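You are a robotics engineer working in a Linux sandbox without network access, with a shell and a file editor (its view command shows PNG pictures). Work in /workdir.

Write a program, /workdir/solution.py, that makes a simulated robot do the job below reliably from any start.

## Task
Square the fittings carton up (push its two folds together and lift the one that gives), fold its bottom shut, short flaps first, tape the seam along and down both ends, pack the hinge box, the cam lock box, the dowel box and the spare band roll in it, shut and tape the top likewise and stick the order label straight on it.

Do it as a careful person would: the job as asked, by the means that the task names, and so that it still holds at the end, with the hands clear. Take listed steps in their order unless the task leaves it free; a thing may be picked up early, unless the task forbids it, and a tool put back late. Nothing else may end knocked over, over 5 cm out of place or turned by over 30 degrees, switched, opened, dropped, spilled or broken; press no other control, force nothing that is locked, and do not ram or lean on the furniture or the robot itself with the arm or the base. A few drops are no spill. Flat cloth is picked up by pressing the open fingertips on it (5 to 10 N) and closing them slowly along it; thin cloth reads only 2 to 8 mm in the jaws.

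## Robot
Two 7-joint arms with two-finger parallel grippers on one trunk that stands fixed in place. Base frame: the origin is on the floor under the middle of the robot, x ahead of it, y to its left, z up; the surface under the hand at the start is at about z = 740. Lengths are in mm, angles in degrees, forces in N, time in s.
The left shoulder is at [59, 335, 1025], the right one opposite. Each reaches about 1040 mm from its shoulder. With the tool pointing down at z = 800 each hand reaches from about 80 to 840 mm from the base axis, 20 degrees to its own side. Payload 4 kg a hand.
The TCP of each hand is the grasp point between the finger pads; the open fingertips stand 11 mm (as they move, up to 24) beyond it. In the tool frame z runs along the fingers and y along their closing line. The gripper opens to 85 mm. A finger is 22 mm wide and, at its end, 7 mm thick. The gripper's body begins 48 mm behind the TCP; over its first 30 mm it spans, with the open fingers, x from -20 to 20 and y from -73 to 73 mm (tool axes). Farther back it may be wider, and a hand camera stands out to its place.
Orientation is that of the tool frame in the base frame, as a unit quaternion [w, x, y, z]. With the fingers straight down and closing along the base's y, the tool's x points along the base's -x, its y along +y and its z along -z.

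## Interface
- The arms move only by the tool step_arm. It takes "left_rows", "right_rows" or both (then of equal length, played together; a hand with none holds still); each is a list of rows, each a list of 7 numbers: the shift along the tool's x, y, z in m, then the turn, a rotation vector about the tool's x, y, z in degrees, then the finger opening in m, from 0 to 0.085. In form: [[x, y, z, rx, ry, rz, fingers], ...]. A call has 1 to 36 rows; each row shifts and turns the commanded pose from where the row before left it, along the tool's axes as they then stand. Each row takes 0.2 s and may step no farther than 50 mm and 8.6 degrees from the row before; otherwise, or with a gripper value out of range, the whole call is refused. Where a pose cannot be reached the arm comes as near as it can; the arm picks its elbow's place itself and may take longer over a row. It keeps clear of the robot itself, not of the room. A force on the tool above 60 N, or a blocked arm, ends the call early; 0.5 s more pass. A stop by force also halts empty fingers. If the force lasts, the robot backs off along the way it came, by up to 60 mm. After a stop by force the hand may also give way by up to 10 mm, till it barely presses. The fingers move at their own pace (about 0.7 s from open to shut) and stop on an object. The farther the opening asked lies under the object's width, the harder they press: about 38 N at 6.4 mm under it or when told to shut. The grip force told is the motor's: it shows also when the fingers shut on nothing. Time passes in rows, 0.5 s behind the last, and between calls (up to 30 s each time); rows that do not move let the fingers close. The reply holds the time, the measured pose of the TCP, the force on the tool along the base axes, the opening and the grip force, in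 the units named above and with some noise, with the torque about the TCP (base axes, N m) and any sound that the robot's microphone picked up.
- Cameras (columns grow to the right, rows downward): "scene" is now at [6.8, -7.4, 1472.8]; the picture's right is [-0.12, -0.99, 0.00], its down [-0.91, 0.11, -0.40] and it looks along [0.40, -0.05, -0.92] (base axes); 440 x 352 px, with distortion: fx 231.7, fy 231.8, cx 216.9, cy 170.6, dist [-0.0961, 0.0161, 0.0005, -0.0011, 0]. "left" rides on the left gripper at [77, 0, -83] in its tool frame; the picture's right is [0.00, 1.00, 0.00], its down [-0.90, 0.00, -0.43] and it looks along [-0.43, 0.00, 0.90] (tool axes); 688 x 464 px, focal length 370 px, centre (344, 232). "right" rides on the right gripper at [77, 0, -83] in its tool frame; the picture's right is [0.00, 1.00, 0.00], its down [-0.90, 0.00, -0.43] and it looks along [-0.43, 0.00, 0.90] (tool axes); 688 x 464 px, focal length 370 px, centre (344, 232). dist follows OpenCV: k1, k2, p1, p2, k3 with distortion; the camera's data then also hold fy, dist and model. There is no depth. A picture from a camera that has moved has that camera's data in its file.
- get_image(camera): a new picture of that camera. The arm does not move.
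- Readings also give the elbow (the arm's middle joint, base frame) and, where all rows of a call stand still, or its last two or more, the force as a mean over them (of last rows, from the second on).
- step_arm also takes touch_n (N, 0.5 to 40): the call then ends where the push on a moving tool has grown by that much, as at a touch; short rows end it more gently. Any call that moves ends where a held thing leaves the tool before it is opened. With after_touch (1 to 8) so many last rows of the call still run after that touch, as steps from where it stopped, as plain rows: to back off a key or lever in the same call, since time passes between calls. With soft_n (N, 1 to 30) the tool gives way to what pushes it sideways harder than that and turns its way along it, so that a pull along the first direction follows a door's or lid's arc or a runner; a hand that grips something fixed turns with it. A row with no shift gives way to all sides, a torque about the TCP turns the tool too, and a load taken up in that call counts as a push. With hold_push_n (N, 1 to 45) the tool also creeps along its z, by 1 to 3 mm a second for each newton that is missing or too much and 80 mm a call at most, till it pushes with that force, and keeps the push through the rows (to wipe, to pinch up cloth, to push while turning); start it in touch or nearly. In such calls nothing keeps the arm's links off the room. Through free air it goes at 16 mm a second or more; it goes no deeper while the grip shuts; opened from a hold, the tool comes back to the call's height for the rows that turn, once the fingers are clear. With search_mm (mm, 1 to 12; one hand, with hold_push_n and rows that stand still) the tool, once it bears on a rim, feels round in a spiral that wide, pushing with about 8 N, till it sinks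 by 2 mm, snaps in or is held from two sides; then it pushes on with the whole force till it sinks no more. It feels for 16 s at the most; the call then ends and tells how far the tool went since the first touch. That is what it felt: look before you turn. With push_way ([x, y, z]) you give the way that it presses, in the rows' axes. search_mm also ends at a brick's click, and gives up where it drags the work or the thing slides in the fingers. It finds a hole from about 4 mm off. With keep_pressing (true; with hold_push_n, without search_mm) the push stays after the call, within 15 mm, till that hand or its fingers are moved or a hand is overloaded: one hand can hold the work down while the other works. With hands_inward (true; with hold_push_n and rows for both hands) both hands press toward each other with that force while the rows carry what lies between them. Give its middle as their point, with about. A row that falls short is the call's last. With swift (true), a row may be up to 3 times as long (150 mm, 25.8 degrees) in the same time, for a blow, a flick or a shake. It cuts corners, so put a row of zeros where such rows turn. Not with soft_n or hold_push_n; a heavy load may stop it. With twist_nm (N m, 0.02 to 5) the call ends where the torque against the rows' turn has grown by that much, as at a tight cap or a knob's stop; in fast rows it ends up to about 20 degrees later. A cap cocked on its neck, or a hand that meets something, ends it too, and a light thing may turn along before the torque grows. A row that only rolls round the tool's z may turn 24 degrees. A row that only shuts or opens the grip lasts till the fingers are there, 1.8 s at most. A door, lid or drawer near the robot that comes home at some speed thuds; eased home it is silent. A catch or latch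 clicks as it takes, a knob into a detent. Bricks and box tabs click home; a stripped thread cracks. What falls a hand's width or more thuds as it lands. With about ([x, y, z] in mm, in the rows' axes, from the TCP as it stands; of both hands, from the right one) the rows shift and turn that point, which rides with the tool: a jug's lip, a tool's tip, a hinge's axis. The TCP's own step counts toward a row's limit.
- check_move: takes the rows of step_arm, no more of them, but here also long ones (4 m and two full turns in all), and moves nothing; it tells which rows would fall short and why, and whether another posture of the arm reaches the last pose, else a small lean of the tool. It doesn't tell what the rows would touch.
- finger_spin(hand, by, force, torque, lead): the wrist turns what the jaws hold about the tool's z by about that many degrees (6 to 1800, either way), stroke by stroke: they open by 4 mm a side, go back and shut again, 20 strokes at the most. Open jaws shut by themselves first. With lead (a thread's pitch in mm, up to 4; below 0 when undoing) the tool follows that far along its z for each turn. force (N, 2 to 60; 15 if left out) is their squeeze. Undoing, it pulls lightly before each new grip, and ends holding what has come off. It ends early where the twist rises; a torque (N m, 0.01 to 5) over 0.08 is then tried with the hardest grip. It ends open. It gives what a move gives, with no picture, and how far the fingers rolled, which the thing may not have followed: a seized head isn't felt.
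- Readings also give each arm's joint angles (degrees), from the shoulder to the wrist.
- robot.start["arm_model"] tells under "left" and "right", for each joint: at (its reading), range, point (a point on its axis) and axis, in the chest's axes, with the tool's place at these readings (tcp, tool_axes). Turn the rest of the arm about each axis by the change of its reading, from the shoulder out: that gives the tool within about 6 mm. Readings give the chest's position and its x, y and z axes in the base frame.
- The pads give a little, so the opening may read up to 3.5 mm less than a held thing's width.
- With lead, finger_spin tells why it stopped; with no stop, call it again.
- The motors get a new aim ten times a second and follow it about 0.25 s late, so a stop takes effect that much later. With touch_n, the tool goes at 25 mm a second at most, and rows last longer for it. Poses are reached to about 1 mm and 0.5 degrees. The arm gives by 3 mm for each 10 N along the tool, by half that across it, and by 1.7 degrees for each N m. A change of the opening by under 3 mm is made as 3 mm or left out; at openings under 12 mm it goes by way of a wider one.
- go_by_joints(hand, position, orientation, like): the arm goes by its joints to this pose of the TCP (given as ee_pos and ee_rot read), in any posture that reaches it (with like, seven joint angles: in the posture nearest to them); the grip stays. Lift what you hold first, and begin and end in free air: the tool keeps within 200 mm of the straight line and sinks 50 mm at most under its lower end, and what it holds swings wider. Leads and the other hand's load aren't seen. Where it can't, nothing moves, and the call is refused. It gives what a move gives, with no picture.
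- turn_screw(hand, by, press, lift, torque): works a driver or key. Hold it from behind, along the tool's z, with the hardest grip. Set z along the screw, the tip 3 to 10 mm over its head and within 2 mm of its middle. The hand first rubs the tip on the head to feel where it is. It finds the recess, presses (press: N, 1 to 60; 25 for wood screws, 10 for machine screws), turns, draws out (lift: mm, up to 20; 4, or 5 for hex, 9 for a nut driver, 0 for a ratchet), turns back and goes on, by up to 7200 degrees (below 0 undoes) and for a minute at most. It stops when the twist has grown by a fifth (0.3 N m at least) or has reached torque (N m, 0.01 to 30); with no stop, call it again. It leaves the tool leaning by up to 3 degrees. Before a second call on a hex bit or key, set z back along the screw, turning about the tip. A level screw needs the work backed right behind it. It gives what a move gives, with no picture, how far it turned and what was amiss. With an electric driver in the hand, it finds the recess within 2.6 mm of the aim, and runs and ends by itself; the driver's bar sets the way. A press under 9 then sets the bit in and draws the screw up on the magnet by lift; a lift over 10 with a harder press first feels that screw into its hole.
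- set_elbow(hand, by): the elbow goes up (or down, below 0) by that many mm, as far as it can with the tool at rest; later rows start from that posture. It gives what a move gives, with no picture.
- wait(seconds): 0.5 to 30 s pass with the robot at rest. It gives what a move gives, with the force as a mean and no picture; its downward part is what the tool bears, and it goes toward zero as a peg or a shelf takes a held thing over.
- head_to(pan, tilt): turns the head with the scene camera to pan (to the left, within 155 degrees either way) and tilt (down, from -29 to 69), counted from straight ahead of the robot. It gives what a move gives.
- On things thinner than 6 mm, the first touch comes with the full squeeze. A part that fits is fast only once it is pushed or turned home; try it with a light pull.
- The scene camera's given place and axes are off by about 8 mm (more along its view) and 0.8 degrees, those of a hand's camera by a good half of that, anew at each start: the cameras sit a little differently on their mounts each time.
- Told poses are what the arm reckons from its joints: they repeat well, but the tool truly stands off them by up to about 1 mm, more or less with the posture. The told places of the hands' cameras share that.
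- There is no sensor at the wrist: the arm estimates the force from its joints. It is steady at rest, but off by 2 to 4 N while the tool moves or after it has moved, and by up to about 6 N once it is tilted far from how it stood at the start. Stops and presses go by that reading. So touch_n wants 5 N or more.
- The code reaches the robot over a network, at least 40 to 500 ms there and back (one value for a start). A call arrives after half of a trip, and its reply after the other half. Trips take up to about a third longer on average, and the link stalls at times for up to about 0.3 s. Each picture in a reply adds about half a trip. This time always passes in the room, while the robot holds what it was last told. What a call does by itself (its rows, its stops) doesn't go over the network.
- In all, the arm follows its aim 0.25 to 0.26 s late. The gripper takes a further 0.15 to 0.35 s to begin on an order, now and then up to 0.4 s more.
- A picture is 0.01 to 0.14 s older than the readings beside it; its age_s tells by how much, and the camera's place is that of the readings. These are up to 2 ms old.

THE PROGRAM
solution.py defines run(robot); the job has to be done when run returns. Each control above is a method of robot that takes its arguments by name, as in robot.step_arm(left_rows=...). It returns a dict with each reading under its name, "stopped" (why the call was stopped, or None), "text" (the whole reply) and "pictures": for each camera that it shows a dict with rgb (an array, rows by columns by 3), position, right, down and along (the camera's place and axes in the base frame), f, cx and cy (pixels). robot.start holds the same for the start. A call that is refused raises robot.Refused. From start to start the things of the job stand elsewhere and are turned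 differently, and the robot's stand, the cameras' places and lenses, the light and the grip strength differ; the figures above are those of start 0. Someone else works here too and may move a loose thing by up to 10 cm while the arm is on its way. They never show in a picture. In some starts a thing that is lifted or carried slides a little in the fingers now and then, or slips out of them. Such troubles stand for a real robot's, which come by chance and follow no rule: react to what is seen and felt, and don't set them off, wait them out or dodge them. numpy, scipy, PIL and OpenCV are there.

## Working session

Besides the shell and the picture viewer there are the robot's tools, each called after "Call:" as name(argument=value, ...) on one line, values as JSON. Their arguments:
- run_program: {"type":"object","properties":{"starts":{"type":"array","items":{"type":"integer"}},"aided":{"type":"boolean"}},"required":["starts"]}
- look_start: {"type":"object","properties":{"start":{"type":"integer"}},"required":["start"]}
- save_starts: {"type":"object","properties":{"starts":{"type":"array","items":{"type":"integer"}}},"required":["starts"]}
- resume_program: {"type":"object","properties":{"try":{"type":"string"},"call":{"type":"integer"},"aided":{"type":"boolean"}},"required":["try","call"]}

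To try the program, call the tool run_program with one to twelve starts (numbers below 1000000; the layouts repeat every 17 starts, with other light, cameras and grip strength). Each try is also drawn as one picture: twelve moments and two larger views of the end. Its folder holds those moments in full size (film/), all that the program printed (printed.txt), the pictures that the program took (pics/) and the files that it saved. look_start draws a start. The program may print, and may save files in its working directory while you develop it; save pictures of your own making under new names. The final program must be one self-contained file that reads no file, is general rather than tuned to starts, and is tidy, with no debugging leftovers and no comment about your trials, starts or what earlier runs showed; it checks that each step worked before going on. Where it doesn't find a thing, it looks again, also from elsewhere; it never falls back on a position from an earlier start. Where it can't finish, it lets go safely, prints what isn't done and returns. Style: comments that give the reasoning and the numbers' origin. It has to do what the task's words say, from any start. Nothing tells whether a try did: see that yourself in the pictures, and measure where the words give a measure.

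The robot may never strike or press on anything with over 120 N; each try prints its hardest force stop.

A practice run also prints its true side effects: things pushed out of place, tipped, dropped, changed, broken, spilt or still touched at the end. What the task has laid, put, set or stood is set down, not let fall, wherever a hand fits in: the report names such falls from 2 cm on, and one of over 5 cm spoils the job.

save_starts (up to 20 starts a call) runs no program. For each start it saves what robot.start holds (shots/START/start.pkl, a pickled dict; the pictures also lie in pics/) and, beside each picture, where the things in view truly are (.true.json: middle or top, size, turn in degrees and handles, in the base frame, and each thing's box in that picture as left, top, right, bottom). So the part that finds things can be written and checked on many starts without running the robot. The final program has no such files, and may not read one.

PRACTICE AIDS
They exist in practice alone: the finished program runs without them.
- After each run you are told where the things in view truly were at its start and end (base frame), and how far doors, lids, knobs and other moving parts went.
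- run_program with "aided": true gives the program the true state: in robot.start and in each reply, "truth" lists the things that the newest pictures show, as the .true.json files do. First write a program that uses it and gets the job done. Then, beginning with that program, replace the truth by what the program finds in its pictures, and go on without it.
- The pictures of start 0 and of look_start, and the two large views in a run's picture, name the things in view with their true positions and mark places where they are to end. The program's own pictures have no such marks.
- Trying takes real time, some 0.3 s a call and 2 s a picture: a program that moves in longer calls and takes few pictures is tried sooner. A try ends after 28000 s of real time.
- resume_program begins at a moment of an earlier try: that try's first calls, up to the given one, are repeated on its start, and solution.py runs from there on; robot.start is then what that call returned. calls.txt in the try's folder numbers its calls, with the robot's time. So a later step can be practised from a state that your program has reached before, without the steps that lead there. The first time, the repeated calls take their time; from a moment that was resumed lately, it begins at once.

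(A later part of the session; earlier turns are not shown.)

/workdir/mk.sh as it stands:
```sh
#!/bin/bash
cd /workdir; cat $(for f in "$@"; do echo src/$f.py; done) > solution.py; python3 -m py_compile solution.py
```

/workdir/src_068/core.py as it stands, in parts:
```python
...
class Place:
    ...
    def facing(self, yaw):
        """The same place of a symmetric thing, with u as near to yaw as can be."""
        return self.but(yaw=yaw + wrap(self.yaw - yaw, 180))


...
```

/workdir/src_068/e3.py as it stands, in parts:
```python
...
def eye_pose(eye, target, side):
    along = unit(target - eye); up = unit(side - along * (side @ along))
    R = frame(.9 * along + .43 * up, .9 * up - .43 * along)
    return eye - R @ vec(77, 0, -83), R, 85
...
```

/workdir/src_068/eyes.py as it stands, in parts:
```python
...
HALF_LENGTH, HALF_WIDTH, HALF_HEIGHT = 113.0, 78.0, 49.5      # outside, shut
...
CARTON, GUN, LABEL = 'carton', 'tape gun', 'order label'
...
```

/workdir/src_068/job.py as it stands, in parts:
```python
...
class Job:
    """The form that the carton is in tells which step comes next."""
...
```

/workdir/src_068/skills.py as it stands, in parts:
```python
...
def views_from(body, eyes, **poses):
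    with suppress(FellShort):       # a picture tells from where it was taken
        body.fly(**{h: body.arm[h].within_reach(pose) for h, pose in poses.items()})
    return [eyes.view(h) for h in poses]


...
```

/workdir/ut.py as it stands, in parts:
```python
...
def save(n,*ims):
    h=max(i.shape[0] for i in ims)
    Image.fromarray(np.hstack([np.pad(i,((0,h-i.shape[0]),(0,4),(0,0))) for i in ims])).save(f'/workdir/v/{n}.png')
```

View /workdir/v/a.png

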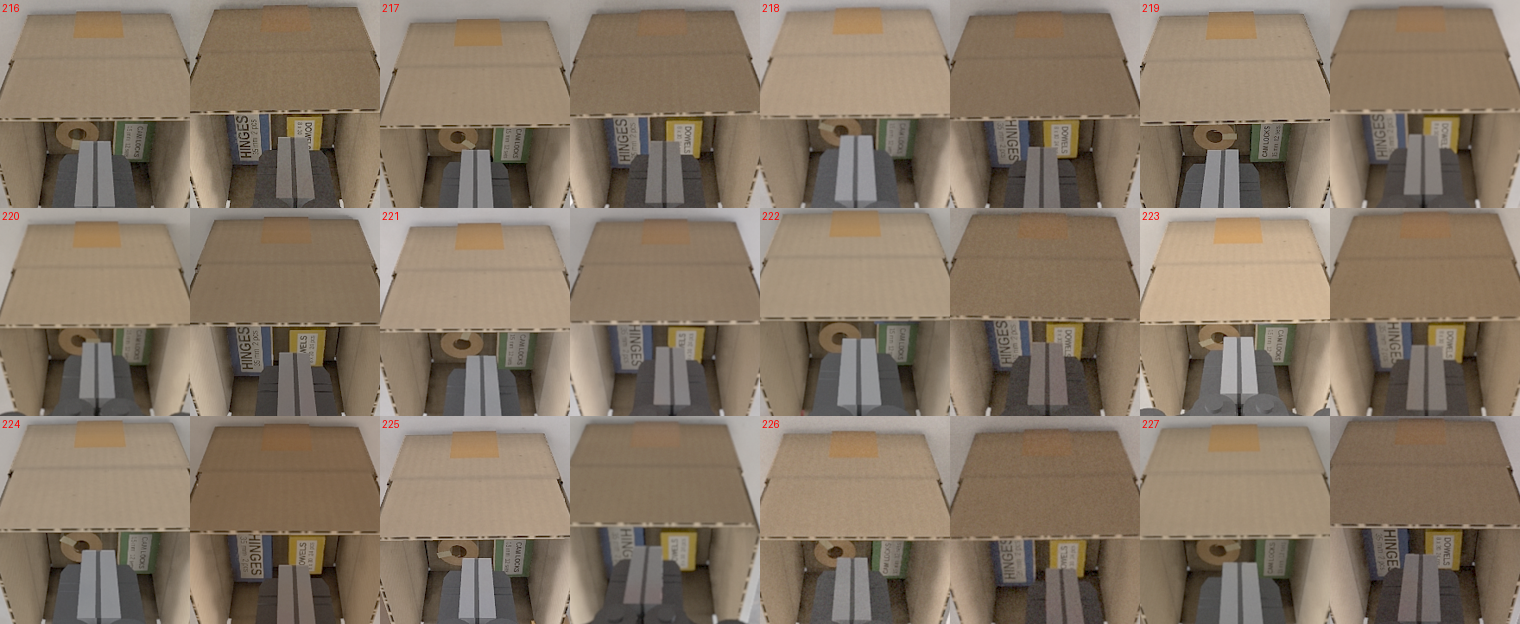

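```bash
cd /workdir && sed -n 350,573p src/skills.py
```

```text
    body.shift(mm=10, **{h: 70 * Z + SIDE[h] * 40 * box.w for h in HANDS})
    body.shift(**{h: 50 * Z + SIDE[h] * 70 * box.w for h in HANDS})


# ---------------------------------------------------------------- taping

ROLLER = vec(180, 32, 8)    # in the tool's axes, with the gun gripped just behind its roll
DOWN = -47      # of the roller under the top: half way down the ends
FAR_LEAN = 6    # of the gun on the far end; the push then points at the grip
LEAN = 80       # on the near end; the blade cuts at 39


def gun_pose(box, u, height, lean):
    """The pose that has the roller u along the seam and height over the top, with the gun nose down
    and its handle leaning toward the near end."""
    R = frame(box.w, leaning(box.u, lean))
    return box.at(u, 0, HALF_HEIGHT + height) - R @ ROLLER, R


# The roller's way in short: (u, height, lean).
TAPE_WAY = ((160, 40, 0), (145, DOWN, 0), (118, 8, 0), (40, 8, 0), (-40, 8, 25), (-105, 8, 55), (-117, -9, LEAN),
            (-117, DOWN, LEAN), (-145, DOWN, 30), (-150, 60, 20))


def beside_pose(box):
    """The left fingertips on the left flap, leaning away from the gun's path."""
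    return by_tip(box.at(0, 53, HALF_HEIGHT - 2), frame(leaning(-box.w, 45), -box.w), 60)


class Grasp:
    """How a hand holds the gun: that many quarter turns round the handle from the roll's side,
    pitched toward the nose, and set back from the roll."""

    def __init__(self, quarter=0, pitch=0, back=0):
        self.quarter, self.pitch, self.back = quarter, pitch, back
        self.axes = turned(X, 90 * quarter) @ turned(Y, pitch) @ frame(-Z, X)
        self.point = -back * X - 7.5 * self.axes[:, 2]      # the fingertips then just pass the handle

    def pose(self, gun, height=HANDLE_AXIS, pitch=0, roll=0):
        """The hand's pose for the gun at this place and in this stance."""
        R = turned(Z, gun.yaw) @ turned(Y, pitch) @ turned(X, roll)
        return gun.at(z=height) + R @ self.point, R @ self.axes

    def carrying_height(self):
        """Over the open flaps; held far back, the gun may hang its nose."""
        return 300 + 2 * self.back

    def laying(self, gun, height=0):
        """Held by the side, it is let go 40 degrees short of flat, where the hand is still clear of the table."""
        return shifted(self.pose(gun, *FallenGun.on_table(0, (0, -40, 0, 40)[self.quarter]).values), height * Z)


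USUAL = Grasp()


def hold_shut(body, eyes):
    """The left fingertips, one on each long flap, hold the near end down."""
    def pose(box, height=0):
        box = box.facing(0)
        return by_tip(box.at(-75, 0, HALF_HEIGHT - 9 + height), frame(leaning(box.u, 12), -box.u), 56)

    def hover(box):
        eye = box.at(z=330) - 260 * box.facing(0).w
        return {LEFT: [body.arm[LEFT].within_reach(pose(box, 130)), pose(box)],
                RIGHT: body.arm[RIGHT].within_reach(eye_pose(eye, box.middle, -box.facing(0).w))}

    box = approach(body, eyes, CARTON, hover, *HANDS, SCENE)
    body.move(left=pose(box, 70))
    body.move(left=pose(box), mm=8, rest=2)
    expect(4 < body.lag(LEFT)[2] < 14, 'the long flaps do not lie shut')
    return box.facing(0)


def take_gun(body, eyes):
    def hover(gun):
        return {RIGHT: [body.arm[RIGHT].within_reach((*USUAL.laying(gun, 240), 50)), USUAL.laying(gun)]}

    gun = approach(body, eyes, GUN, hover, RIGHT, close=lambda gun: {RIGHT: USUAL.laying(gun, 70)})
    body.feel(right=USUAL.laying(gun))
    body.grip(RIGHT, 0)
    expect(19 < body.opening(RIGHT) < 25, 'the handle of the tape gun is not in the fingers')
    eyes.level = np.zeros(3)
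    if (slide := gun_slide(eyes)) is not None:
        eyes.level = slide      # it has not slid yet, so this much is the camera's error
    lift_gun(body, eyes, RIGHT, USUAL)


def lift_gun(body, eyes, hand, grasp):
    body.hold(hand, GUN)
    body.grasp, pose = grasp, body.aim[hand]
    del eyes.place[GUN]
    body.move(mm=10, rest=0, **{hand: shifted(pose, 30 * Z)})
    body.move(mm=30, rest=0,
              **{hand: [shifted(pose, 80 * Z), body.arm[hand].within_reach(shifted(pose, grasp.carrying_height() * Z))]})


def gun_slide(eyes):
    """How the gun lies in the right hand now, by its roll: its weight turns it a little between the pads.

    None if the roll is nowhere near where it should be."""
    slide = eyes.slide(RIGHT, GUN_MODEL.colour, [(ROLL - HANDLE_AXIS * Z - USUAL.point) @ USUAL.axes], (6, .1, 8, 2), RIGHT)
    return None if slide is None else slide - eyes.level


def lay_gun(body, eyes, hand, spot):
    """Where it can't be seen how the gun hangs, the hand feels its way down. Returns whether it surely lies at spot."""
    arm, grasp = body.arm[hand], body.grasp
    body.fly(**{hand: [arm.within_reach(grasp.laying(spot, grasp.carrying_height())), grasp.laying(spot)]})
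    seen = gun_slide(eyes) if grasp is USUAL else None
    slide = np.zeros(3) if seen is None else seen
    if seen is not None:
        body.move(mm=25, rest=0, **{hand: despite(slide, grasp.laying(spot, 70))})
    # A gun that comes down on its nose stops the hand, or pries the jaws open.
    askew = body.move(mm=5, touch=14, **{hand: despite(slide, grasp.laying(spot, 20))}) or body.opening(hand) > 48
    height, nose = body.aim[hand][0][2] - grasp.laying(spot)[0][2], ROLLER[0] + grasp.back
    if askew and seen is None and 45 < height < nose + 30 and body.opening(hand) < 48:
        # Let go that high, it would topple. So its nose is set where it belongs, and the hand comes down on an arc round it.
        arc = [arm.within_reach(shifted(grasp.laying(spot, h), (nose - math.sqrt(max(0, nose ** 2 - h ** 2))) * spot.u))
               for h in np.linspace(height, 12, 7)]
        body.move(mm=20, **{hand: [shifted(body.aim[hand][:2], 25 * Z), shifted(arc[0], 25 * Z)]})
        body.move(mm=5, touch=18, **{hand: arc})
    if not askew:
        body.move(mm=5, rest=2, **{hand: despite(slide, grasp.laying(spot))})
    del body.carrying[hand]
    body.grip(hand, 85 if askew else 50)
    off = shifted(body.aim[hand], -60 * body.aim[hand][1][:, 2])
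    body.move(**{hand: [off, arm.within_reach(shifted(off, 180 * Z))]})
    return not askew and (seen is not None or grasp is not USUAL)


def tape_seam(body, eyes, box):
    """Up the far end, along the seam and down the near end, where a tilt brings the blade down.

    The tape takes from about 5 N on, and 1 N m pries a weak grip open: the gun leans so that the lever stays short.
    For the same reason the roller is lifted round the corners. Returns whether it all sounded right."""
    def way(*points):
        poses = [despite(slide, gun_pose(box, *point)) for point in points]
        return [shifted(pose, -pose[1] @ bent) for pose in poses]

    def roll(normal, wanted, *points):
        """Rolls through the points, and takes what the hand then is held off too little or too much, in mm,
        for the gun having given in the jaws. Returns that."""
        body.move(right=way(*points), mm=4, deg=2.5, rest=2)
        expect(body.opening(RIGHT) < 27, 'the tape gun has caught on something')
        miss = np.clip(wanted - (body.lag(RIGHT) - free) @ normal, -3, 3)
        bent[:] += miss * normal @ body.aim[RIGHT][1]
        return miss

    def tape_end(side, u, lean, heights):
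        """Presses on an end and rolls over it, again and harder until the tape is heard to unwind, once in 20 mm."""
        normal, (first, *others) = side * box.u, [(side * u, height, lean) for height in heights]
        for harder in range(3):
            body.heard = ''
            for _ in range(4):
                if roll(normal, 4 + harder, first) < 1:
                    break
            body.move(right=way(*others), mm=4, rest=2)
            if body.heard.count('rip') - body.heard.count('snap') >= 3:
                return True
        return False

    def seen_slide():
        seen = gun_slide(eyes)
        expect(seen is not None and abs(seen[0]) < 15 and abs(seen[2]) < 13, 'the tape gun has slid in the fingers')
        return seen

    slide, bent = np.zeros(3), np.zeros(3)
    body.fly(right=way(*TAPE_WAY))
    slide = seen_slide()
    body.feel(right=way((150, 40, 0), (145, -30, 0)))
    slide = seen_slide()
    body.move(right=way((145, -30, 0)), mm=5, rest=2)
    free = body.lag(RIGHT)
    ends = tape_end(1, 117, FAR_LEAN, (-30, DOWN, -5))
    roll(Z, 5, (119, 8, 0), (117, 16, 0), (105, 15, 0), (98, 8, 0))
    roll(Z, 5, (40, 8, 0))
    # The tape now holds the flaps: the left hand makes way and pins the carton from the side.
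    aside = beside_pose(box)
    body.shift(left=50 * Z)
    body.shift(left=100 * box.w)
    body.fly(left=shifted(aside, 45 * Z + 15 * box.w))
    body.move(left=shifted(aside, 20 * Z))
    body.move(left=aside, mm=6)
    roll(Z, 5, (0, 8, 10), (-40, 8, 27))
    body.move(right=way((-80, 8, 44), (-106, 7, 52)), mm=4, deg=2.5, rest=1)
    bent[:] = 0
    body.move(right=way((-112, 18, 60), (-128, 13, 70), (-133, 0, 78), (-131, -11, LEAN)), mm=8, deg=4, rest=0)
    ends &= tape_end(-1, 121, LEAN, (-11, -28, DOWN))
    body.move(right=way((-123, DOWN, 55)), mm=8, deg=4, rest=0)
    for u, lean in ((-123, 40), (-124, 35), (-124, 30), (-122, 26)):
        body.heard = ''
        body.move(right=way((u, DOWN, lean)), mm=4, deg=2, rest=2)
        if cut := body.heard.rstrip().endswith('snap'):
            break
    body.move(right=way((-145, DOWN, 30)), mm=6)
    body.move(right=way((-150, 60, 20)))
    body.shift(left=40 * Z, mm=15)
    body.move(left=body.arm[LEFT].within_reach(shifted(aside, 110 * Z + 50 * box.w)))
    return ends and cut


def seam_covered(body, eyes):
    """Whether no bare card, which is paler than tape, shows along the seam and down the near end."""
    def hover(box):
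        box = box.facing(0)
        return {LEFT: body.arm[LEFT].within_reach(eye_pose(box.at(-210, 20, 270), box.at(-90, 0, 40), box.w))}

    box = approach(body, eyes, CARTON, hover, LEFT, SCENE).facing(0)
    view = eyes.view(LEFT)

    def depth(points):
        return view.depth(box.put(np.array(points)))

    card = np.median(depth([[(u, w, HALF_HEIGHT) for w in (-60, -45, 45, 60)] for u in range(-100, 101, 10)]))
    top = depth([[(u, w, HALF_HEIGHT) for w in (-12, -8, 8, 12)] for u in range(-105, 106, 5)])
    end = depth([[(-HALF_LENGTH, w, HALF_HEIGHT - down) for w in (-12, -6, 6, 12)] for down in range(6, 39, 4)])
    return np.mean(top < 1.35 * card) < .05 and np.mean(end < 1.35 * card) < .2


# ---------------------------------------------------------------- a gun that has fallen

SET_BACK = 30       # of the grip on it: clear of the plate, and with room for the other hand
```

```bash
cd /workdir && sed -n 857,971p src/skills.py; sed -n 1,84p src/skills.py
```

```text
def label_pose(label, way, tilt, opening=0, back=0):
    """Fingertips over and under the label's near left corner, pointing off its length by way."""
    ahead = heading(label.yaw + way)
    R = frame(leaning(ahead, 90 - tilt), np.cross(ahead, Z))
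    return by_tip(label.at(-28, 15) - back * R[:, 2], R, opening)


def take_label(body, eyes):
    """The right arm is too near to lay its hand level there, so the left one reaches across.

    Returns the way that the fingers point on the label."""
    obstacles = eyes.others(LABEL)

    def best_grip(label):
        def merit(grip):
            poses = [label_pose(label, *grip, 26, back) for back in (0, 45)]
            gap = min(min(hand_gap(pose, obstacles) for pose in poses), 6)
            return min(body.arm[LEFT].room(*poses), 25) + 3 * gap - abs(grip[0] + 70) / 5 - grip[1] / 2
        return max(((way, tilt) for way in range(-90, -45, 4) for tilt in (8, 12, 16, 20, 24, 28)), key=merit)

    def hover(label):
        grip = best_grip(label)
        before = label_pose(label, *grip, 26, 45)
        return {LEFT: [body.arm[LEFT].within_reach(shifted(before, 130 * Z)), before, label_pose(label, *grip)],
                RIGHT: body.arm[RIGHT].within_reach(eye_pose(label.middle + (20, -30, 400), label.middle, X))}

    def close(label):
        return {LEFT: shifted(label_pose(label, *best_grip(label), 26, 45), 35 * Z)}

    # The left wrist may have to turn over, for which there is room only short of the right hand.
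    poses = hover(eyes.place[LABEL])
    body.fly(left=[body.arm[LEFT].within_reach(shifted(poses[LEFT][0], 200 * Y + 60 * Z)), *poses[LEFT]], right=poses[RIGHT])
    label = approach(body, eyes, LABEL, hover, RIGHT, close=close)
    way, tilt = best_grip(label)
    body.feel(left=[label_pose(label, way, tilt, 26, 45), label_pose(label, way, tilt, 26)])
    expect(norm(body.lag(LEFT)) < 8, 'the left hand does not reach the label')
    body.grip(LEFT, 0)
    body.hold(LEFT, LABEL)
    body.shift(left=-20 * label.u + 25 * Z, mm=3)
    body.shift(left=-40 * label.u + 120 * Z, mm=20)
    return way


def label_place(box):
    """As the leaflet shows it: in the middle of one long flap, along the seam."""
    box = box.facing(0)
    return Place(*box.at(0, 40, HALF_HEIGHT), box.yaw)


def label_spot(body, box, way):
    """The carton's place, yawed as little as lets the left hand lie level beside it."""
    def merit(goal):
        pose = label_pose(label_place(goal), way, 10)
        return min(body.arm[LEFT].room(pose, shifted(pose, 110 * Z - 100 * pose[1][:, 2])), 25) - abs(goal.yaw - box.yaw) / 2
    return max([box] + [box.but(yaw=yaw) for yaw in (-25, -35, -45, -55)], key=merit)


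def dab_poses(body, label, points):
    """Shut right fingertips at points (u, w, gap) over the label, leaning away from the shoulder as far as the reach needs."""
    arm = body.arm[RIGHT]
    away = unit((label.middle - arm.shoulder) * vec(1, 1, 0) + 300 * label.w)
    lean = next((a for a in range(20, 45, 4) if arm.room(by_tip(label.at(32, 20, 20), frame(leaning(away, a), label.u))) > 25), 45)
    return [by_tip(label.at(u, w, gap + 6 * sin(lean - 20)), frame(leaning(away, lean), label.u)) for u, w, gap in points]


def stick_label(body, eyes, way):
    """The right hand sticks the free side down, and the left one slides out."""
    def held(box, height):
        return shifted(label_pose(label_place(box), way, 10), height * Z)

    def hover(box):
        box = box.facing(0)
        return {LEFT: [held(box, 110), held(box, 9)],
                RIGHT: body.arm[RIGHT].within_reach(eye_pose(box.at(30, -110, 360), box.at(0, 30, 50), box.u))}

    box = approach(body, eyes, CARTON, hover, RIGHT, SCENE)
    place = label_place(box)
    body.move(left=held(box, 45), mm=15, rest=3)
    p, R, _ = label_pose(place, way, 0)
    slide = eyes.slide(LEFT, LABEL_MODEL.colour, [(s - p) @ R for s in LABEL_MODEL.at(place)], (6, 4, 6, .1), RIGHT)
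    if slide is None:
        raise Slipped(f'the {body.carrying.pop(LEFT)} is not in the fingers')
    low = despite(slide, held(box, 9))
    body.move(left=[shifted(low, 30 * Z), low], mm=4, rest=2)
    high, near, down = dab_poses(body, place, [(15, -15, gap) for gap in (110, 20, -5)])
    body.fly(right=[body.arm[RIGHT].within_reach(high), down])
    body.move(right=near, mm=20)
    body.move(right=down, mm=5, rest=2)
    del body.carrying[LEFT]
    body.move(left=(*shifted(low, 7 * Z)[:2], 16), rest=3)
    body.shift(left=-45 * low[1][:, 2], mm=3)
    body.shift(left=-60 * low[1][:, 2] + 120 * Z)
    body.move(right=[near, body.arm[RIGHT].within_reach(high)], mm=15)


def find_label(body, eyes):
    """The label's place on the carton; None if it is not there."""
    def hover(box):
        return {RIGHT: body.arm[RIGHT].within_reach(eye_pose(box.at(z=380), box.middle, X))}

    place = label_place(approach(body, eyes, CARTON, hover, RIGHT, SCENE))
    view = eyes.view(RIGHT)
    found, _, share, _ = fit(LABEL_MODEL, place, [view], [view.hidden], reaches=(25, 14, 8, 4, 3))
    return found if share > SEEN else None


def press_label(body, label):
    """Dabs it on all over, with some 10 N."""
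    spots = [(u, w) for w in (-20, 0, 20) for u in (32, 11, -11, -32)]
    high, *dabs = dab_poses(body, label, [(0, 0, 110)] + [(u, w, gap) for u, w in spots for gap in (14, -5, -5, 14)])
    high = body.arm[RIGHT].within_reach(high)
    body.fly(right=[high, *dabs[1::16]])
    body.move(right=dabs[0], mm=20, rest=0)
    body.move(right=dabs, mm=10)
    body.move(right=high)


# ---------------------------------------------------------------- looking about

def park(body, eyes, *hands):
    """Up and out to the hand's own side, with the camera to the front."""
    middle = (eyes.left + eyes.right) / 4
    body.fly(**{h: (vec(500, middle + SIDE[h] * 360, 1080), frame(leaning(X, 20), X)) for h in hands})


def views_from(body, eyes, **poses):
    with suppress(FellShort):       # a picture tells from where it was taken
        body.fly(**{h: body.arm[h].within_reach(pose) for h, pose in poses.items()})
    return [eyes.view(h) for h in poses]


def vantages(body, eyes):
    """Views down on the table, from one pair of places after another."""
    for ahead, aside in ((230, 370), (200, 170), (370, 280), (90, 280)):
        eye = {h: vec(eyes.front + ahead, (eyes.left + eyes.right) / 2 + SIDE[h] * aside, TABLE + 450)
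               for h in HANDS if h not in body.carrying}
        yield views_from(body, eyes, **{h: eye_pose(e, e - Z - SIDE[h] * .15 * Y, X) for h, e in eye.items()}) + [eyes.view(SCENE)]


def find(body, eyes, *names):
    """Looks for these things all over the table. Returns those that are not found."""
    for views in vantages(body, eyes):
        names = [name for name in names if eyes.see(name, views) < LIKELY]
        if not names:
            break
    return [name for name in names if name not in eyes.place or look_over(body, eyes, name) < (LIKELY if name in GOODS else SEEN)]


def look_over(body, eyes, name):
    """A look from straight above with the nearer hand, which tells a thing's turn best."""
    point = eyes.place[name].middle
    hand = LEFT if point[1] > 60 else RIGHT
    return eyes.see(name, views_from(body, eyes, **{hand: eye_pose(point + 380 * Z, point, X)}))


def approach(body, eyes, name, hover, *cameras, close=None):
    """Someone may move a thing while the arm is on its way. So this flies to the poses that hover gives for its place
    and looks; if there is close, it goes on to those poses and looks again. Returns the place."""
    doubted = False
    for _ in range(4):
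        before = eyes.place[name]
        body.fly(**hover(before))
        expect(eyes.look(name, *cameras), f'the {name} is not as expected')
        place, back = eyes.place[name], dict(body.aim)
        if place.near(before, 20, 10):
            if not close:
                return place
            poses = close(place)
            body.move(mm=25, **poses)
            if doubted or eyes.unmoved(name, *cameras):
                return place
            doubted = True
            body.move(**{h: back[h] for h in poses})
    raise Trouble(f'the {name} does not stay in its place')


def survey(body, eyes):
    """Finds the table and the flat carton, and with the carton the errors of the cameras."""
    body.call('head_to', pan=0, tilt=52)
    body.shift(left=50 * Z, right=50 * Z)
    park(body, eyes, *HANDS)
    scene = eyes.view(SCENE)
    eyes.find_table(scene)
    expect(eyes.see(CARTON, [scene]) or not find(body, eyes, CARTON), 'the carton is not in sight')
    middle = eyes.place[CARTON].middle
    # Two views a hand, rolled a quarter turn apart, tell a camera's shift from its turn.
    views = views_from(body, eyes, **{h: eye_pose(middle + (-30, 130 * s, 440), middle + (-30, 100 * s, 0), X)
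                                      for h, s in SIDE.items()})
    views += views_from(body, eyes, **{h: eye_pose(middle + (-100, 260 * s, 380), middle + (0, 60 * s, 0), s * Y)
                                       for h, s in SIDE.items()})
    expect(eyes.calibrate([scene, *views]), 'the views of the carton do not agree')
    eyes.find_table(scene)


# ---------------------------------------------------------------- squaring the carton up

ALONG = -30     # where the fingers meet the folds: toward the robot, but wholly on the walls
SLIDE = 70      # the carton slides this far to the right as it rises, away from the goods
```

```bash
cd /workdir && cat > src/e10.py <<'E'


def run(robot):
    from PIL import Image
    job = Job(robot)
    job.run()
    body, eyes = job.body, job.eyes
    box = eyes.place[CARTON].facing(0)
    for name, eye, at, way in (('far', box.at(185, 0, 260), box.at(185, 0, 0), X), ('near', box.at(-250, 0, 230), box.at(-110, 0, 0), -box.w)):
        try:
            views_from(body, eyes, right=eye_pose(eye, at, way))
            pic = robot.get_image(camera='right')['pictures']['right']
            s = 1 if name == 'far' else -1
            pts = np.array([box.at(s * HALF_LENGTH, s * w, HALF_HEIGHT + z) for w, z in ((-90, 15), (90, 15), (90, -115), (-90, -115))])
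            d = pts - np.array(pic['position'])
            uv = np.c_[d @ pic['right'], d @ pic['down']] / (d @ pic['along'])[:, None] * pic['f'] + (pic['cx'], pic['cy'])
            M = cv2.getPerspectiveTransform(np.float32(uv), np.float32([(0, 0), (180, 0), (180, 130), (0, 130)]))
            Image.fromarray(cv2.warpPerspective(np.array(pic['rgb'], np.uint8), M, (180, 130))).save(f'end_{name}.png')
        except Exception as e:
            print('look', name, e)
E
./mk.sh core eyes skills job e10
```

```text
(no output)
```

Call:
run_program(starts=[228,229,230,231,232,233,234,235,236,237,238,239])

```text
start 228: the program ran to its end; ended at 1462 s after 651 calls; force stops 0; side effects: none; picture: runs/069_start228/film.png
truly, at the start (base frame, mm): fittings carton middle [572.0, 152.0, 742.0], turned -93.0 degrees; hinge box middle [675.0, 403.0, 757.0], turned -143.0 degrees; fittings carton inside top [530.0, 155.0, 818.0], turned -93.0 degrees; cam lock box middle [534.0, 429.0, 755.0], turned 67.0 degrees; dowel box middle [538.0, 319.0, 756.0], turned 161.0 degrees; spare band roll middle [861.0, 282.0, 751.0], turned 56.0 degrees; order label middle [546.0, -393.0, 815.0], turned -82.0 degrees; fittings carton back bottom flap middle [478.0, 7.0, 751.0], turned to 0.0 degrees (shut 90.0, open 0.0); fittings carton back wall middle [564.0, 3.0, 751.0], turned to 178.0 degrees (shut 90.0, open 0.0); fittings carton front bottom flap middle [486.0, 157.0, 742.0], turned to 0.0 degrees (shut 90.0, open 0.0); fittings carton left bottom flap middle [492.0, 192.0, 748.0], turned to 0.0 degrees (shut 90.0, open 0.0); fittings carton back top flap middle [650.0, -2.0, 751.0], turned to 0.0 degrees (shut 90.0, open 0.0); fittings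 carton left wall middle [574.0, 187.0, 748.0], turned to 2.0 degrees (shut 90.0, open 0.0); fittings carton left top flap middle [656.0, 183.0, 748.0], turned to 0.0 degrees (shut 90.0, open 0.0); fittings carton front top flap middle [658.0, 148.0, 742.0], turned to 0.0 degrees (shut 90.0, open 0.0); red tape gun middle [618.0, -245.0, 769.0], turned 0.0 degrees
truly, at the end (base frame, mm): fittings carton middle [633.0, 190.0, 790.0], turned -25.0 degrees; order label middle [621.0, 159.0, 840.0], turned -115.0 degrees; fittings carton left top flap middle [534.0, 151.0, 834.0], turned to 90.0 degrees (shut 90.0, open 0.0); fittings carton left wall middle [499.0, 167.0, 790.0], turned to 89.9 degrees (shut 90.0, open 0.0); fittings carton back top flap middle [585.0, 85.0, 838.0], turned to 90.2 degrees (shut 90.0, open 0.0); fittings carton back wall middle [569.0, 50.0, 790.0], turned to 90.1 degrees (shut 90.0, open 0.0); fittings carton front top flap middle [617.0, 155.0, 838.0], turned to 90.3 degrees (shut 90.0, open 0.0)
truly, parts that move: fittings carton back bottom flap turns from 90 (shut) to 0 (open) degrees: 0 at the start, 0 to 90.3 on the way, 90 at the end; fittings carton back wall turns from 90 (shut) to 0 (open) degrees: 178 at the start, 45 to 178 on the way, 90.1 at the end; fittings carton front bottom flap turns from 90 (shut) to 0 (open) degrees: 0 at the start, 0 to 90.6 on the way, 90 at the end; fittings carton left bottom flap turns from 90 (shut) to 0 (open) degrees: 0 at the start, 0 to 127.2 on the way, 89.7 at the end; fittings carton back top flap turns from 90 (shut) to 0 (open) degrees: 0 at the start, -0.5 to 90.7 on the way, 90.2 at the end; fittings carton left wall turns from 90 (shut) to 0 (open) degrees: 2 at the start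, 2 to 135 on the way, 89.9 at the end; fittings carton left top flap turns from 90 (shut) to 0 (open) degrees: 0 at the start, 0 to 127.4 on the way, 90 at the end; fittings carton front top flap turns from 90 (shut) to 0 (open) degrees: 0 at the start, -0.9 to 90.3 on the way, 90.3 at the end
Trying to pack it and fold the short top flaps: the hinge box slipped out of the fingers.
Trying to pack it and fold the short top flaps: the hinge box slipped out of the fingers.
Trying to pack it and fold the short top flaps: the hinge box slipped out of the fingers.
Trying to pack it and fold the short top flaps: the dowel box slipped out of the fingers.
The carton is packed, taped and labelled.

start 229: the program ran to its end; ended at 1465 s after 601 calls; force stops 0; side effects: none; picture: runs/069_start229/film.png
truly, at the start (base frame, mm): fittings carton middle [502.0, 29.0, 742.0], turned -82.0 degrees; hinge box middle [740.0, 222.0, 757.0], turned 64.0 degrees; fittings carton inside top [460.0, 23.0, 818.0], turned -82.0 degrees; cam lock box middle [708.0, 51.0, 755.0], turned 13.0 degrees; dowel box middle [589.0, 316.0, 756.0], turned -89.0 degrees; spare band roll middle [452.0, 199.0, 751.0], turned 42.0 degrees; order label middle [568.0, -467.0, 815.0], turned -111.0 degrees; fittings carton back wall middle [522.0, -120.0, 751.0], turned to 178.0 degrees (shut 90.0, open 0.0); fittings carton back bottom flap middle [437.0, -132.0, 751.0], turned to 0.0 degrees (shut 90.0, open 0.0); fittings carton back top flap middle [608.0, -108.0, 751.0], turned to 0.0 degrees (shut 90.0, open 0.0); red tape gun middle [590.0, -280.0, 769.0], turned 2.0 degrees; fittings carton left wall middle [497.0, 63.0, 748.0], turned to 2.0 degrees (shut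 90.0, open 0.0); fittings carton left top flap middle [579.0, 74.0, 748.0], turned to 0.0 degrees (shut 90.0, open 0.0); fittings carton left bottom flap middle [416.0, 52.0, 748.0], turned to 0.0 degrees (shut 90.0, open 0.0); fittings carton front top flap middle [588.0, 40.0, 742.0], turned to 0.0 degrees (shut 90.0, open 0.0); fittings carton front bottom flap middle [417.0, 17.0, 742.0], turned to 0.0 degrees (shut 90.0, open 0.0)
truly, at the end (base frame, mm): fittings carton middle [609.0, 253.0, 790.0], turned -15.0 degrees; order label middle [602.0, 221.0, 840.0], turned -106.0 degrees; fittings carton left top flap middle [518.0, 198.0, 834.0], turned to 90.0 degrees (shut 90.0, open 0.0); fittings carton front top flap middle [599.0, 216.0, 838.0], turned to 90.3 degrees (shut 90.0, open 0.0); fittings carton left wall middle [481.0, 207.0, 790.0], turned to 89.7 degrees (shut 90.0, open 0.0); fittings carton back top flap middle [580.0, 141.0, 838.0], turned to 90.2 degrees (shut 90.0, open 0.0); fittings carton back wall middle [570.0, 105.0, 790.0], turned to 90.3 degrees (shut 90.0, open 0.0)
truly, parts that move: fittings carton back wall turns from 90 (shut) to 0 (open) degrees: 178 at the start, 45 to 178 on the way, 90.3 at the end; fittings carton back bottom flap turns from 90 (shut) to 0 (open) degrees: 0 at the start, 0 to 90.3 on the way, 90 at the end; fittings carton back top flap turns from 90 (shut) to 0 (open) degrees: 0 at the start, -0.9 to 90.6 on the way, 90.2 at the end; fittings carton left wall turns from 90 (shut) to 0 (open) degrees: 2 at the start, 2 to 135 on the way, 89.7 at the end; fittings carton left top flap turns from 90 (shut) to 0 (open) degrees: 0 at the start, 0 to 127.8 on the way, 90 at the end; fittings carton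 left bottom flap turns from 90 (shut) to 0 (open) degrees: 0 at the start, 0 to 125.7 on the way, 89.7 at the end; fittings carton front top flap turns from 90 (shut) to 0 (open) degrees: 0 at the start, -1 to 90.3 on the way, 90.3 at the end; fittings carton front bottom flap turns from 90 (shut) to 0 (open) degrees: 0 at the start, 0 to 90.7 on the way, 90 at the end
Trying to square the carton up: the spare band roll slipped out of the fingers.
Trying to pack it and fold the short top flaps: the spare band roll slipped out of the fingers.
The carton is packed, taped and labelled.

start 230: the program ran to its end; ended at 1326 s after 497 calls; force stops 0; side effects: none; picture: runs/069_start230/film.png
truly, at the start (base frame, mm): fittings carton middle [685.0, 230.0, 742.0], turned -94.0 degrees; hinge box middle [732.0, 509.0, 757.0], turned 8.0 degrees; fittings carton inside top [643.0, 233.0, 818.0], turned -94.0 degrees; cam lock box middle [624.0, 459.0, 755.0], turned -88.0 degrees; dowel box middle [540.0, 439.0, 756.0], turned -41.0 degrees; spare band roll middle [541.0, 608.0, 751.0], turned -155.0 degrees; order label middle [733.0, -338.0, 815.0], turned -76.0 degrees; fittings carton back bottom flap middle [589.0, 86.0, 751.0], turned to 0.0 degrees (shut 90.0, open 0.0); fittings carton right bottom flap middle [591.0, 51.0, 744.0], turned to -0.0 degrees (shut 90.0, open 0.0); fittings carton left bottom flap middle [605.0, 271.0, 748.0], turned to 0.0 degrees (shut 90.0, open 0.0); fittings carton front bottom flap middle [599.0, 236.0, 742.0], turned to 0.0 degrees (shut 90.0, open 0.0); fittings carton back wall middle [675.0, 81.0, 751.0], turned to 178.0 degrees (shut 90.0, open 0.0); fittings carton left wall middle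 [687.0, 265.0, 748.0], turned to 2.0 degrees (shut 90.0, open 0.0); red tape gun middle [663.0, -151.0, 769.0], turned -9.0 degrees; fittings carton left top flap middle [769.0, 260.0, 748.0], turned to 0.0 degrees (shut 90.0, open 0.0)
truly, at the end (base frame, mm): fittings carton middle [633.0, 234.0, 790.0], turned -15.0 degrees; order label middle [625.0, 201.0, 840.0], turned -106.0 degrees; fittings carton left top flap middle [542.0, 179.0, 834.0], turned to 90.0 degrees (shut 90.0, open 0.0); fittings carton left wall middle [505.0, 189.0, 790.0], turned to 90.2 degrees (shut 90.0, open 0.0); fittings carton back top flap middle [602.0, 123.0, 838.0], turned to 90.2 degrees (shut 90.0, open 0.0); fittings carton back wall middle [592.0, 86.0, 790.0], turned to 89.8 degrees (shut 90.0, open 0.0); fittings carton front top flap middle [623.0, 197.0, 838.0], turned to 90.3 degrees (shut 90.0, open 0.0); fittings carton back bottom flap middle [602.0, 123.0, 742.0], turned to 90.0 degrees (shut 90.0, open 0.0); red tape gun middle [664.0, -151.0, 769.0], turned -9.0 degrees
truly, parts that move: fittings carton back bottom flap turns from 90 (shut) to 0 (open) degrees: 0 at the start, 0 to 90.3 on the way, 90 at the end; fittings carton right bottom flap turns from 90 (shut) to 0 (open) degrees: -0 at the start, -0 to 126.2 on the way, 89.7 at the end; fittings carton left bottom flap turns from 90 (shut) to 0 (open) degrees: 0 at the start, 0 to 128.1 on the way, 89.7 at the end; fittings carton front bottom flap turns from 90 (shut) to 0 (open) degrees: 0 at the start, 0 to 90.6 on the way, 90 at the end; fittings carton back wall turns from 90 (shut) to 0 (open) degrees: 178 at the start, 45 to 178 on the way, 89.8 at the end; fittings carton left wall turns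 from 90 (shut) to 0 (open) degrees: 2 at the start, 2 to 135 on the way, 90.2 at the end; fittings carton left top flap turns from 90 (shut) to 0 (open) degrees: 0 at the start, 0 to 127.4 on the way, 90 at the end; fittings carton back top flap turns from 90 (shut) to 0 (open) degrees: 0 at the start, -0.8 to 90.6 on the way, 90.2 at the end
The carton is packed, taped and labelled.

start 231: the program ran to its end; ended at 1289 s after 515 calls; force stops 0; side effects: none; picture: runs/069_start231/film.png
truly, at the start (base frame, mm): fittings carton middle [565.0, 115.0, 742.0], turned -90.0 degrees; hinge box middle [520.0, 476.0, 757.0], turned -166.0 degrees; fittings carton inside top [523.0, 115.0, 818.0], turned -90.0 degrees; cam lock box middle [757.0, 216.0, 755.0], turned 80.0 degrees; dowel box middle [703.0, 437.0, 756.0], turned 179.0 degrees; spare band roll middle [425.0, 279.0, 751.0], turned -145.0 degrees; order label middle [602.0, -400.0, 815.0], turned -90.0 degrees; fittings carton back bottom flap middle [479.0, -35.0, 751.0], turned to 0.0 degrees (shut 90.0, open 0.0); fittings carton back wall middle [565.0, -35.0, 751.0], turned to 178.0 degrees (shut 90.0, open 0.0); fittings carton back top flap middle [651.0, -35.0, 751.0], turned to 0.0 degrees (shut 90.0, open 0.0); red tape gun middle [588.0, -245.0, 769.0], turned 0.0 degrees; fittings carton front bottom flap middle [479.0, 115.0, 742.0], turned to 0.0 degrees (shut 90.0, open 0.0); fittings carton left bottom flap middle [483.0, 150.0, 748.0], turned to 0.0 degrees (shut 90.0, open 0.0); fittings carton left wall middle [565.0, 150.0, 748.0], turned to 2.0 degrees (shut 90.0, open 0.0); fittings carton left top flap middle [647.0, 150.0, 748.0], turned to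 0.0 degrees (shut 90.0, open 0.0); fittings carton front top flap middle [651.0, 115.0, 742.0], turned to 0.0 degrees (shut 90.0, open 0.0)
truly, at the end (base frame, mm): fittings carton middle [611.0, 253.0, 790.0], turned -15.0 degrees; order label middle [604.0, 221.0, 840.0], turned -106.0 degrees; fittings carton left top flap middle [521.0, 198.0, 834.0], turned to 90.0 degrees (shut 90.0, open 0.0); fittings carton left wall middle [484.0, 207.0, 790.0], turned to 88.6 degrees (shut 90.0, open 0.0); fittings carton back top flap middle [584.0, 141.0, 838.0], turned to 90.2 degrees (shut 90.0, open 0.0); fittings carton back wall middle [575.0, 104.0, 790.0], turned to 91.4 degrees (shut 90.0, open 0.0); fittings carton front top flap middle [601.0, 216.0, 838.0], turned to 90.3 degrees (shut 90.0, open 0.0); fittings carton back bottom flap middle [584.0, 141.0, 742.0], turned to 90.0 degrees (shut 90.0, open 0.0); fittings carton right wall middle [701.0, 150.0, 790.0], turned to 88.6 degrees (shut 90.0, open 0.0)
truly, parts that move: fittings carton back bottom flap turns from 90 (shut) to 0 (open) degrees: 0 at the start, 0 to 90.3 on the way, 90 at the end; fittings carton back wall turns from 90 (shut) to 0 (open) degrees: 178 at the start, 45 to 178 on the way, 91.4 at the end; fittings carton back top flap turns from 90 (shut) to 0 (open) degrees: 0 at the start, -0.2 to 90.5 on the way, 90.2 at the end; fittings carton front bottom flap turns from 90 (shut) to 0 (open) degrees: 0 at the start, 0 to 90.5 on the way, 90 at the end; fittings carton left bottom flap turns from 90 (shut) to 0 (open) degrees: 0 at the start, 0 to 123.4 on the way, 89.7 at the end; fittings carton left wall turns from 90 (shut) to 0 (open) degrees: 2 at the start, 2 to 135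 on the way, 88.6 at the end; fittings carton left top flap turns from 90 (shut) to 0 (open) degrees: 0 at the start, 0 to 126.3 on the way, 90 at the end; fittings carton front top flap turns from 90 (shut) to 0 (open) degrees: 0 at the start, -0.4 to 90.3 on the way, 90.3 at the end
The carton is packed, taped and labelled.

start 232: the program ran to its end; ended at 1192 s after 500 calls; force stops 0; side effects: none; picture: runs/069_start232/film.png
truly, at the start (base frame, mm): fittings carton middle [631.0, 148.0, 742.0], turned -89.0 degrees; hinge box middle [779.0, 408.0, 757.0], turned 142.0 degrees; fittings carton inside top [589.0, 148.0, 818.0], turned -89.0 degrees; cam lock box middle [645.0, 463.0, 755.0], turned -108.0 degrees; dowel box middle [577.0, 328.0, 756.0], turned 143.0 degrees; spare band roll middle [497.0, 513.0, 751.0], turned 25.0 degrees; order label middle [698.0, -332.0, 815.0], turned -94.0 degrees; fittings carton back bottom flap middle [547.0, -3.0, 751.0], turned to 0.0 degrees (shut 90.0, open 0.0); fittings carton back wall middle [633.0, -2.0, 751.0], turned to 178.0 degrees (shut 90.0, open 0.0); fittings carton front bottom flap middle [544.0, 147.0, 742.0], turned to 0.0 degrees (shut 90.0, open 0.0); red tape gun middle [647.0, -178.0, 769.0], turned -4.0 degrees; fittings carton left bottom flap middle [548.0, 182.0, 748.0], turned to 0.0 degrees (shut 90.0, open 0.0); fittings carton back top flap middle [720.0, 0.0, 751.0], turned to 0.0 degrees (shut 90.0, open 0.0); fittings carton left wall middle [630.0, 183.0, 748.0], turned to 2.0 degrees (shut 90.0, open 0.0); fittings carton front top flap middle [717.0, 150.0, 742.0], turned to 0.0 degrees (shut 90.0, open 0.0); fittings carton left top flap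 middle [712.0, 185.0, 748.0], turned to 0.0 degrees (shut 90.0, open 0.0)
truly, at the end (base frame, mm): fittings carton middle [623.0, 253.0, 790.0], turned -15.0 degrees; order label middle [616.0, 221.0, 840.0], turned -105.0 degrees; fittings carton left top flap middle [533.0, 197.0, 834.0], turned to 90.0 degrees (shut 90.0, open 0.0); fittings carton left wall middle [496.0, 206.0, 790.0], turned to 89.9 degrees (shut 90.0, open 0.0); fittings carton back top flap middle [594.0, 141.0, 838.0], turned to 90.2 degrees (shut 90.0, open 0.0); fittings carton back wall middle [585.0, 104.0, 790.0], turned to 90.1 degrees (shut 90.0, open 0.0); fittings carton front top flap middle [614.0, 216.0, 838.0], turned to 90.3 degrees (shut 90.0, open 0.0)
truly, parts that move: fittings carton back bottom flap turns from 90 (shut) to 0 (open) degrees: 0 at the start, 0 to 90.3 on the way, 90 at the end; fittings carton back wall turns from 90 (shut) to 0 (open) degrees: 178 at the start, 45 to 178 on the way, 90.1 at the end; fittings carton front bottom flap turns from 90 (shut) to 0 (open) degrees: 0 at the start, 0 to 90.6 on the way, 90 at the end; fittings carton left bottom flap turns from 90 (shut) to 0 (open) degrees: 0 at the start, 0 to 127.5 on the way, 89.7 at the end; fittings carton back top flap turns from 90 (shut) to 0 (open) degrees: 0 at the start, -0.5 to 90.6 on the way, 90.2 at the end; fittings carton left wall turns from 90 (shut) to 0 (open) degrees: 2 at the start, 2 to 135 on the way, 89.9 at the end; fittings carton front top flap turns from 90 (shut) to 0 (open) degrees: 0 at the start, -1.5 to 90.3 on the way, 90.3 at the end; fittings carton left top flap turns from 90 (shut) to 0 (open) degrees: 0 at the start, 0 to 127.5 on the way, 90 at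 the end
The carton is packed, taped and labelled.

start 233: the program ran to its end; ended at 1345 s after 556 calls; force stops 0; side effects: none; picture: runs/069_start233/film.png
truly, at the start (base frame, mm): fittings carton middle [515.0, 65.0, 742.0], turned -90.0 degrees; hinge box middle [687.0, 256.0, 757.0], turned 19.0 degrees; fittings carton inside top [473.0, 65.0, 818.0], turned -90.0 degrees; cam lock box middle [399.0, 284.0, 755.0], turned -126.0 degrees; dowel box middle [501.0, 453.0, 756.0], turned -93.0 degrees; spare band roll middle [591.0, 345.0, 751.0], turned -175.0 degrees; order label middle [552.0, -450.0, 815.0], turned -90.0 degrees; fittings carton back wall middle [515.0, -85.0, 751.0], turned to 178.0 degrees (shut 90.0, open 0.0); fittings carton back top flap middle [601.0, -85.0, 751.0], turned to 0.0 degrees (shut 90.0, open 0.0); fittings carton back bottom flap middle [429.0, -85.0, 751.0], turned to 0.0 degrees (shut 90.0, open 0.0); fittings carton front top flap middle [601.0, 65.0, 742.0], turned to 0.0 degrees (shut 90.0, open 0.0); fittings carton left wall middle [515.0, 100.0, 748.0], turned to 2.0 degrees (shut 90.0, open 0.0); red tape gun middle [539.0, -295.0, 769.0], turned 0.0 degrees; fittings carton left top flap middle [597.0, 100.0, 748.0], turned to 0.0 degrees (shut 90.0, open 0.0); fittings carton front bottom flap middle [429.0, 65.0, 742.0], turned to 0.0 degrees (shut 90.0, open 0.0); fittings carton left bottom flap middle [433.0, 100.0, 748.0], turned to 0.0 degrees (shut 90.0, open 0.0)
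truly, at the end (base frame, mm): fittings carton middle [552.0, 233.0, 790.0], turned -15.0 degrees; order label middle [547.0, 201.0, 840.0], turned -107.0 degrees; fittings carton left top flap middle [462.0, 178.0, 834.0], turned to 90.0 degrees (shut 90.0, open 0.0); fittings carton left wall middle [425.0, 188.0, 790.0], turned to 89.2 degrees (shut 90.0, open 0.0); fittings carton back top flap middle [524.0, 121.0, 838.0], turned to 90.2 degrees (shut 90.0, open 0.0); fittings carton front top flap middle [542.0, 196.0, 838.0], turned to 90.3 degrees (shut 90.0, open 0.0); fittings carton back wall middle [514.0, 84.0, 790.0], turned to 90.8 degrees (shut 90.0, open 0.0)
truly, parts that move: fittings carton back wall turns from 90 (shut) to 0 (open) degrees: 178 at the start, 45 to 178 on the way, 90.8 at the end; fittings carton back top flap turns from 90 (shut) to 0 (open) degrees: 0 at the start, -0.7 to 90.6 on the way, 90.2 at the end; fittings carton back bottom flap turns from 90 (shut) to 0 (open) degrees: 0 at the start, 0 to 90.3 on the way, 90 at the end; fittings carton front top flap turns from 90 (shut) to 0 (open) degrees: 0 at the start, -1.4 to 90.3 on the way, 90.3 at the end; fittings carton left wall turns from 90 (shut) to 0 (open) degrees: 2 at the start, 2 to 135 on the way, 89.2 at the end; fittings carton left top flap turns from 90 (shut) to 0 (open) degrees: 0 at the start, 0 to 127.3 on the way, 90 at the end; fittings carton front bottom flap turns from 90 (shut) to 0 (open) degrees: 0 at the start, 0 to 90.6 on the way, 90 at the end; fittings carton left bottom flap turns from 90 (shut) to 0 (open) degrees: 0 at the start, 0 to 127.2 on the way, 89.7 at the end
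Trying to stand it bottom up: the carton has been moved.
The carton is packed, taped and labelled.

start 234: the program ran to its end; ended at 1268 s after 504 calls; force stops 0; side effects: none; picture: runs/069_start234/film.png
truly, at the start (base frame, mm): fittings carton middle [662.0, 140.0, 742.0], turned -75.0 degrees; hinge box middle [663.0, 331.0, 757.0], turned 22.0 degrees; fittings carton inside top [621.0, 129.0, 818.0], turned -75.0 degrees; cam lock box middle [483.0, 296.0, 755.0], turned 66.0 degrees; dowel box middle [502.0, 419.0, 756.0], turned -105.0 degrees; spare band roll middle [772.0, 479.0, 751.0], turned -138.0 degrees; order label middle [675.0, -428.0, 815.0], turned -95.0 degrees; fittings carton back bottom flap middle [617.0, -27.0, 751.0], turned to 0.0 degrees (shut 90.0, open 0.0); fittings carton front bottom flap middle [578.0, 118.0, 742.0], turned to 0.0 degrees (shut 90.0, open 0.0); fittings carton right bottom flap middle [629.0, -60.0, 744.0], turned to -0.0 degrees (shut 90.0, open 0.0); fittings carton left bottom flap middle [573.0, 153.0, 748.0], turned to 0.0 degrees (shut 90.0, open 0.0); fittings carton left wall middle [653.0, 174.0, 748.0], turned to 2.0 degrees (shut 90.0, open 0.0); fittings carton left top flap middle [732.0, 195.0, 748.0], turned to 0.0 degrees (shut 90.0, open 0.0); fittings carton back wall middle [700.0, -5.0, 751.0], turned to 178.0 degrees (shut 90.0, open 0.0); red tape gun middle [608.0, -249.0, 769.0], turned -7.0 degrees; fittings carton front top flap middle [745.0, 162.0, 742.0], turned to 0.0 degrees (shut 90.0, open 0.0)
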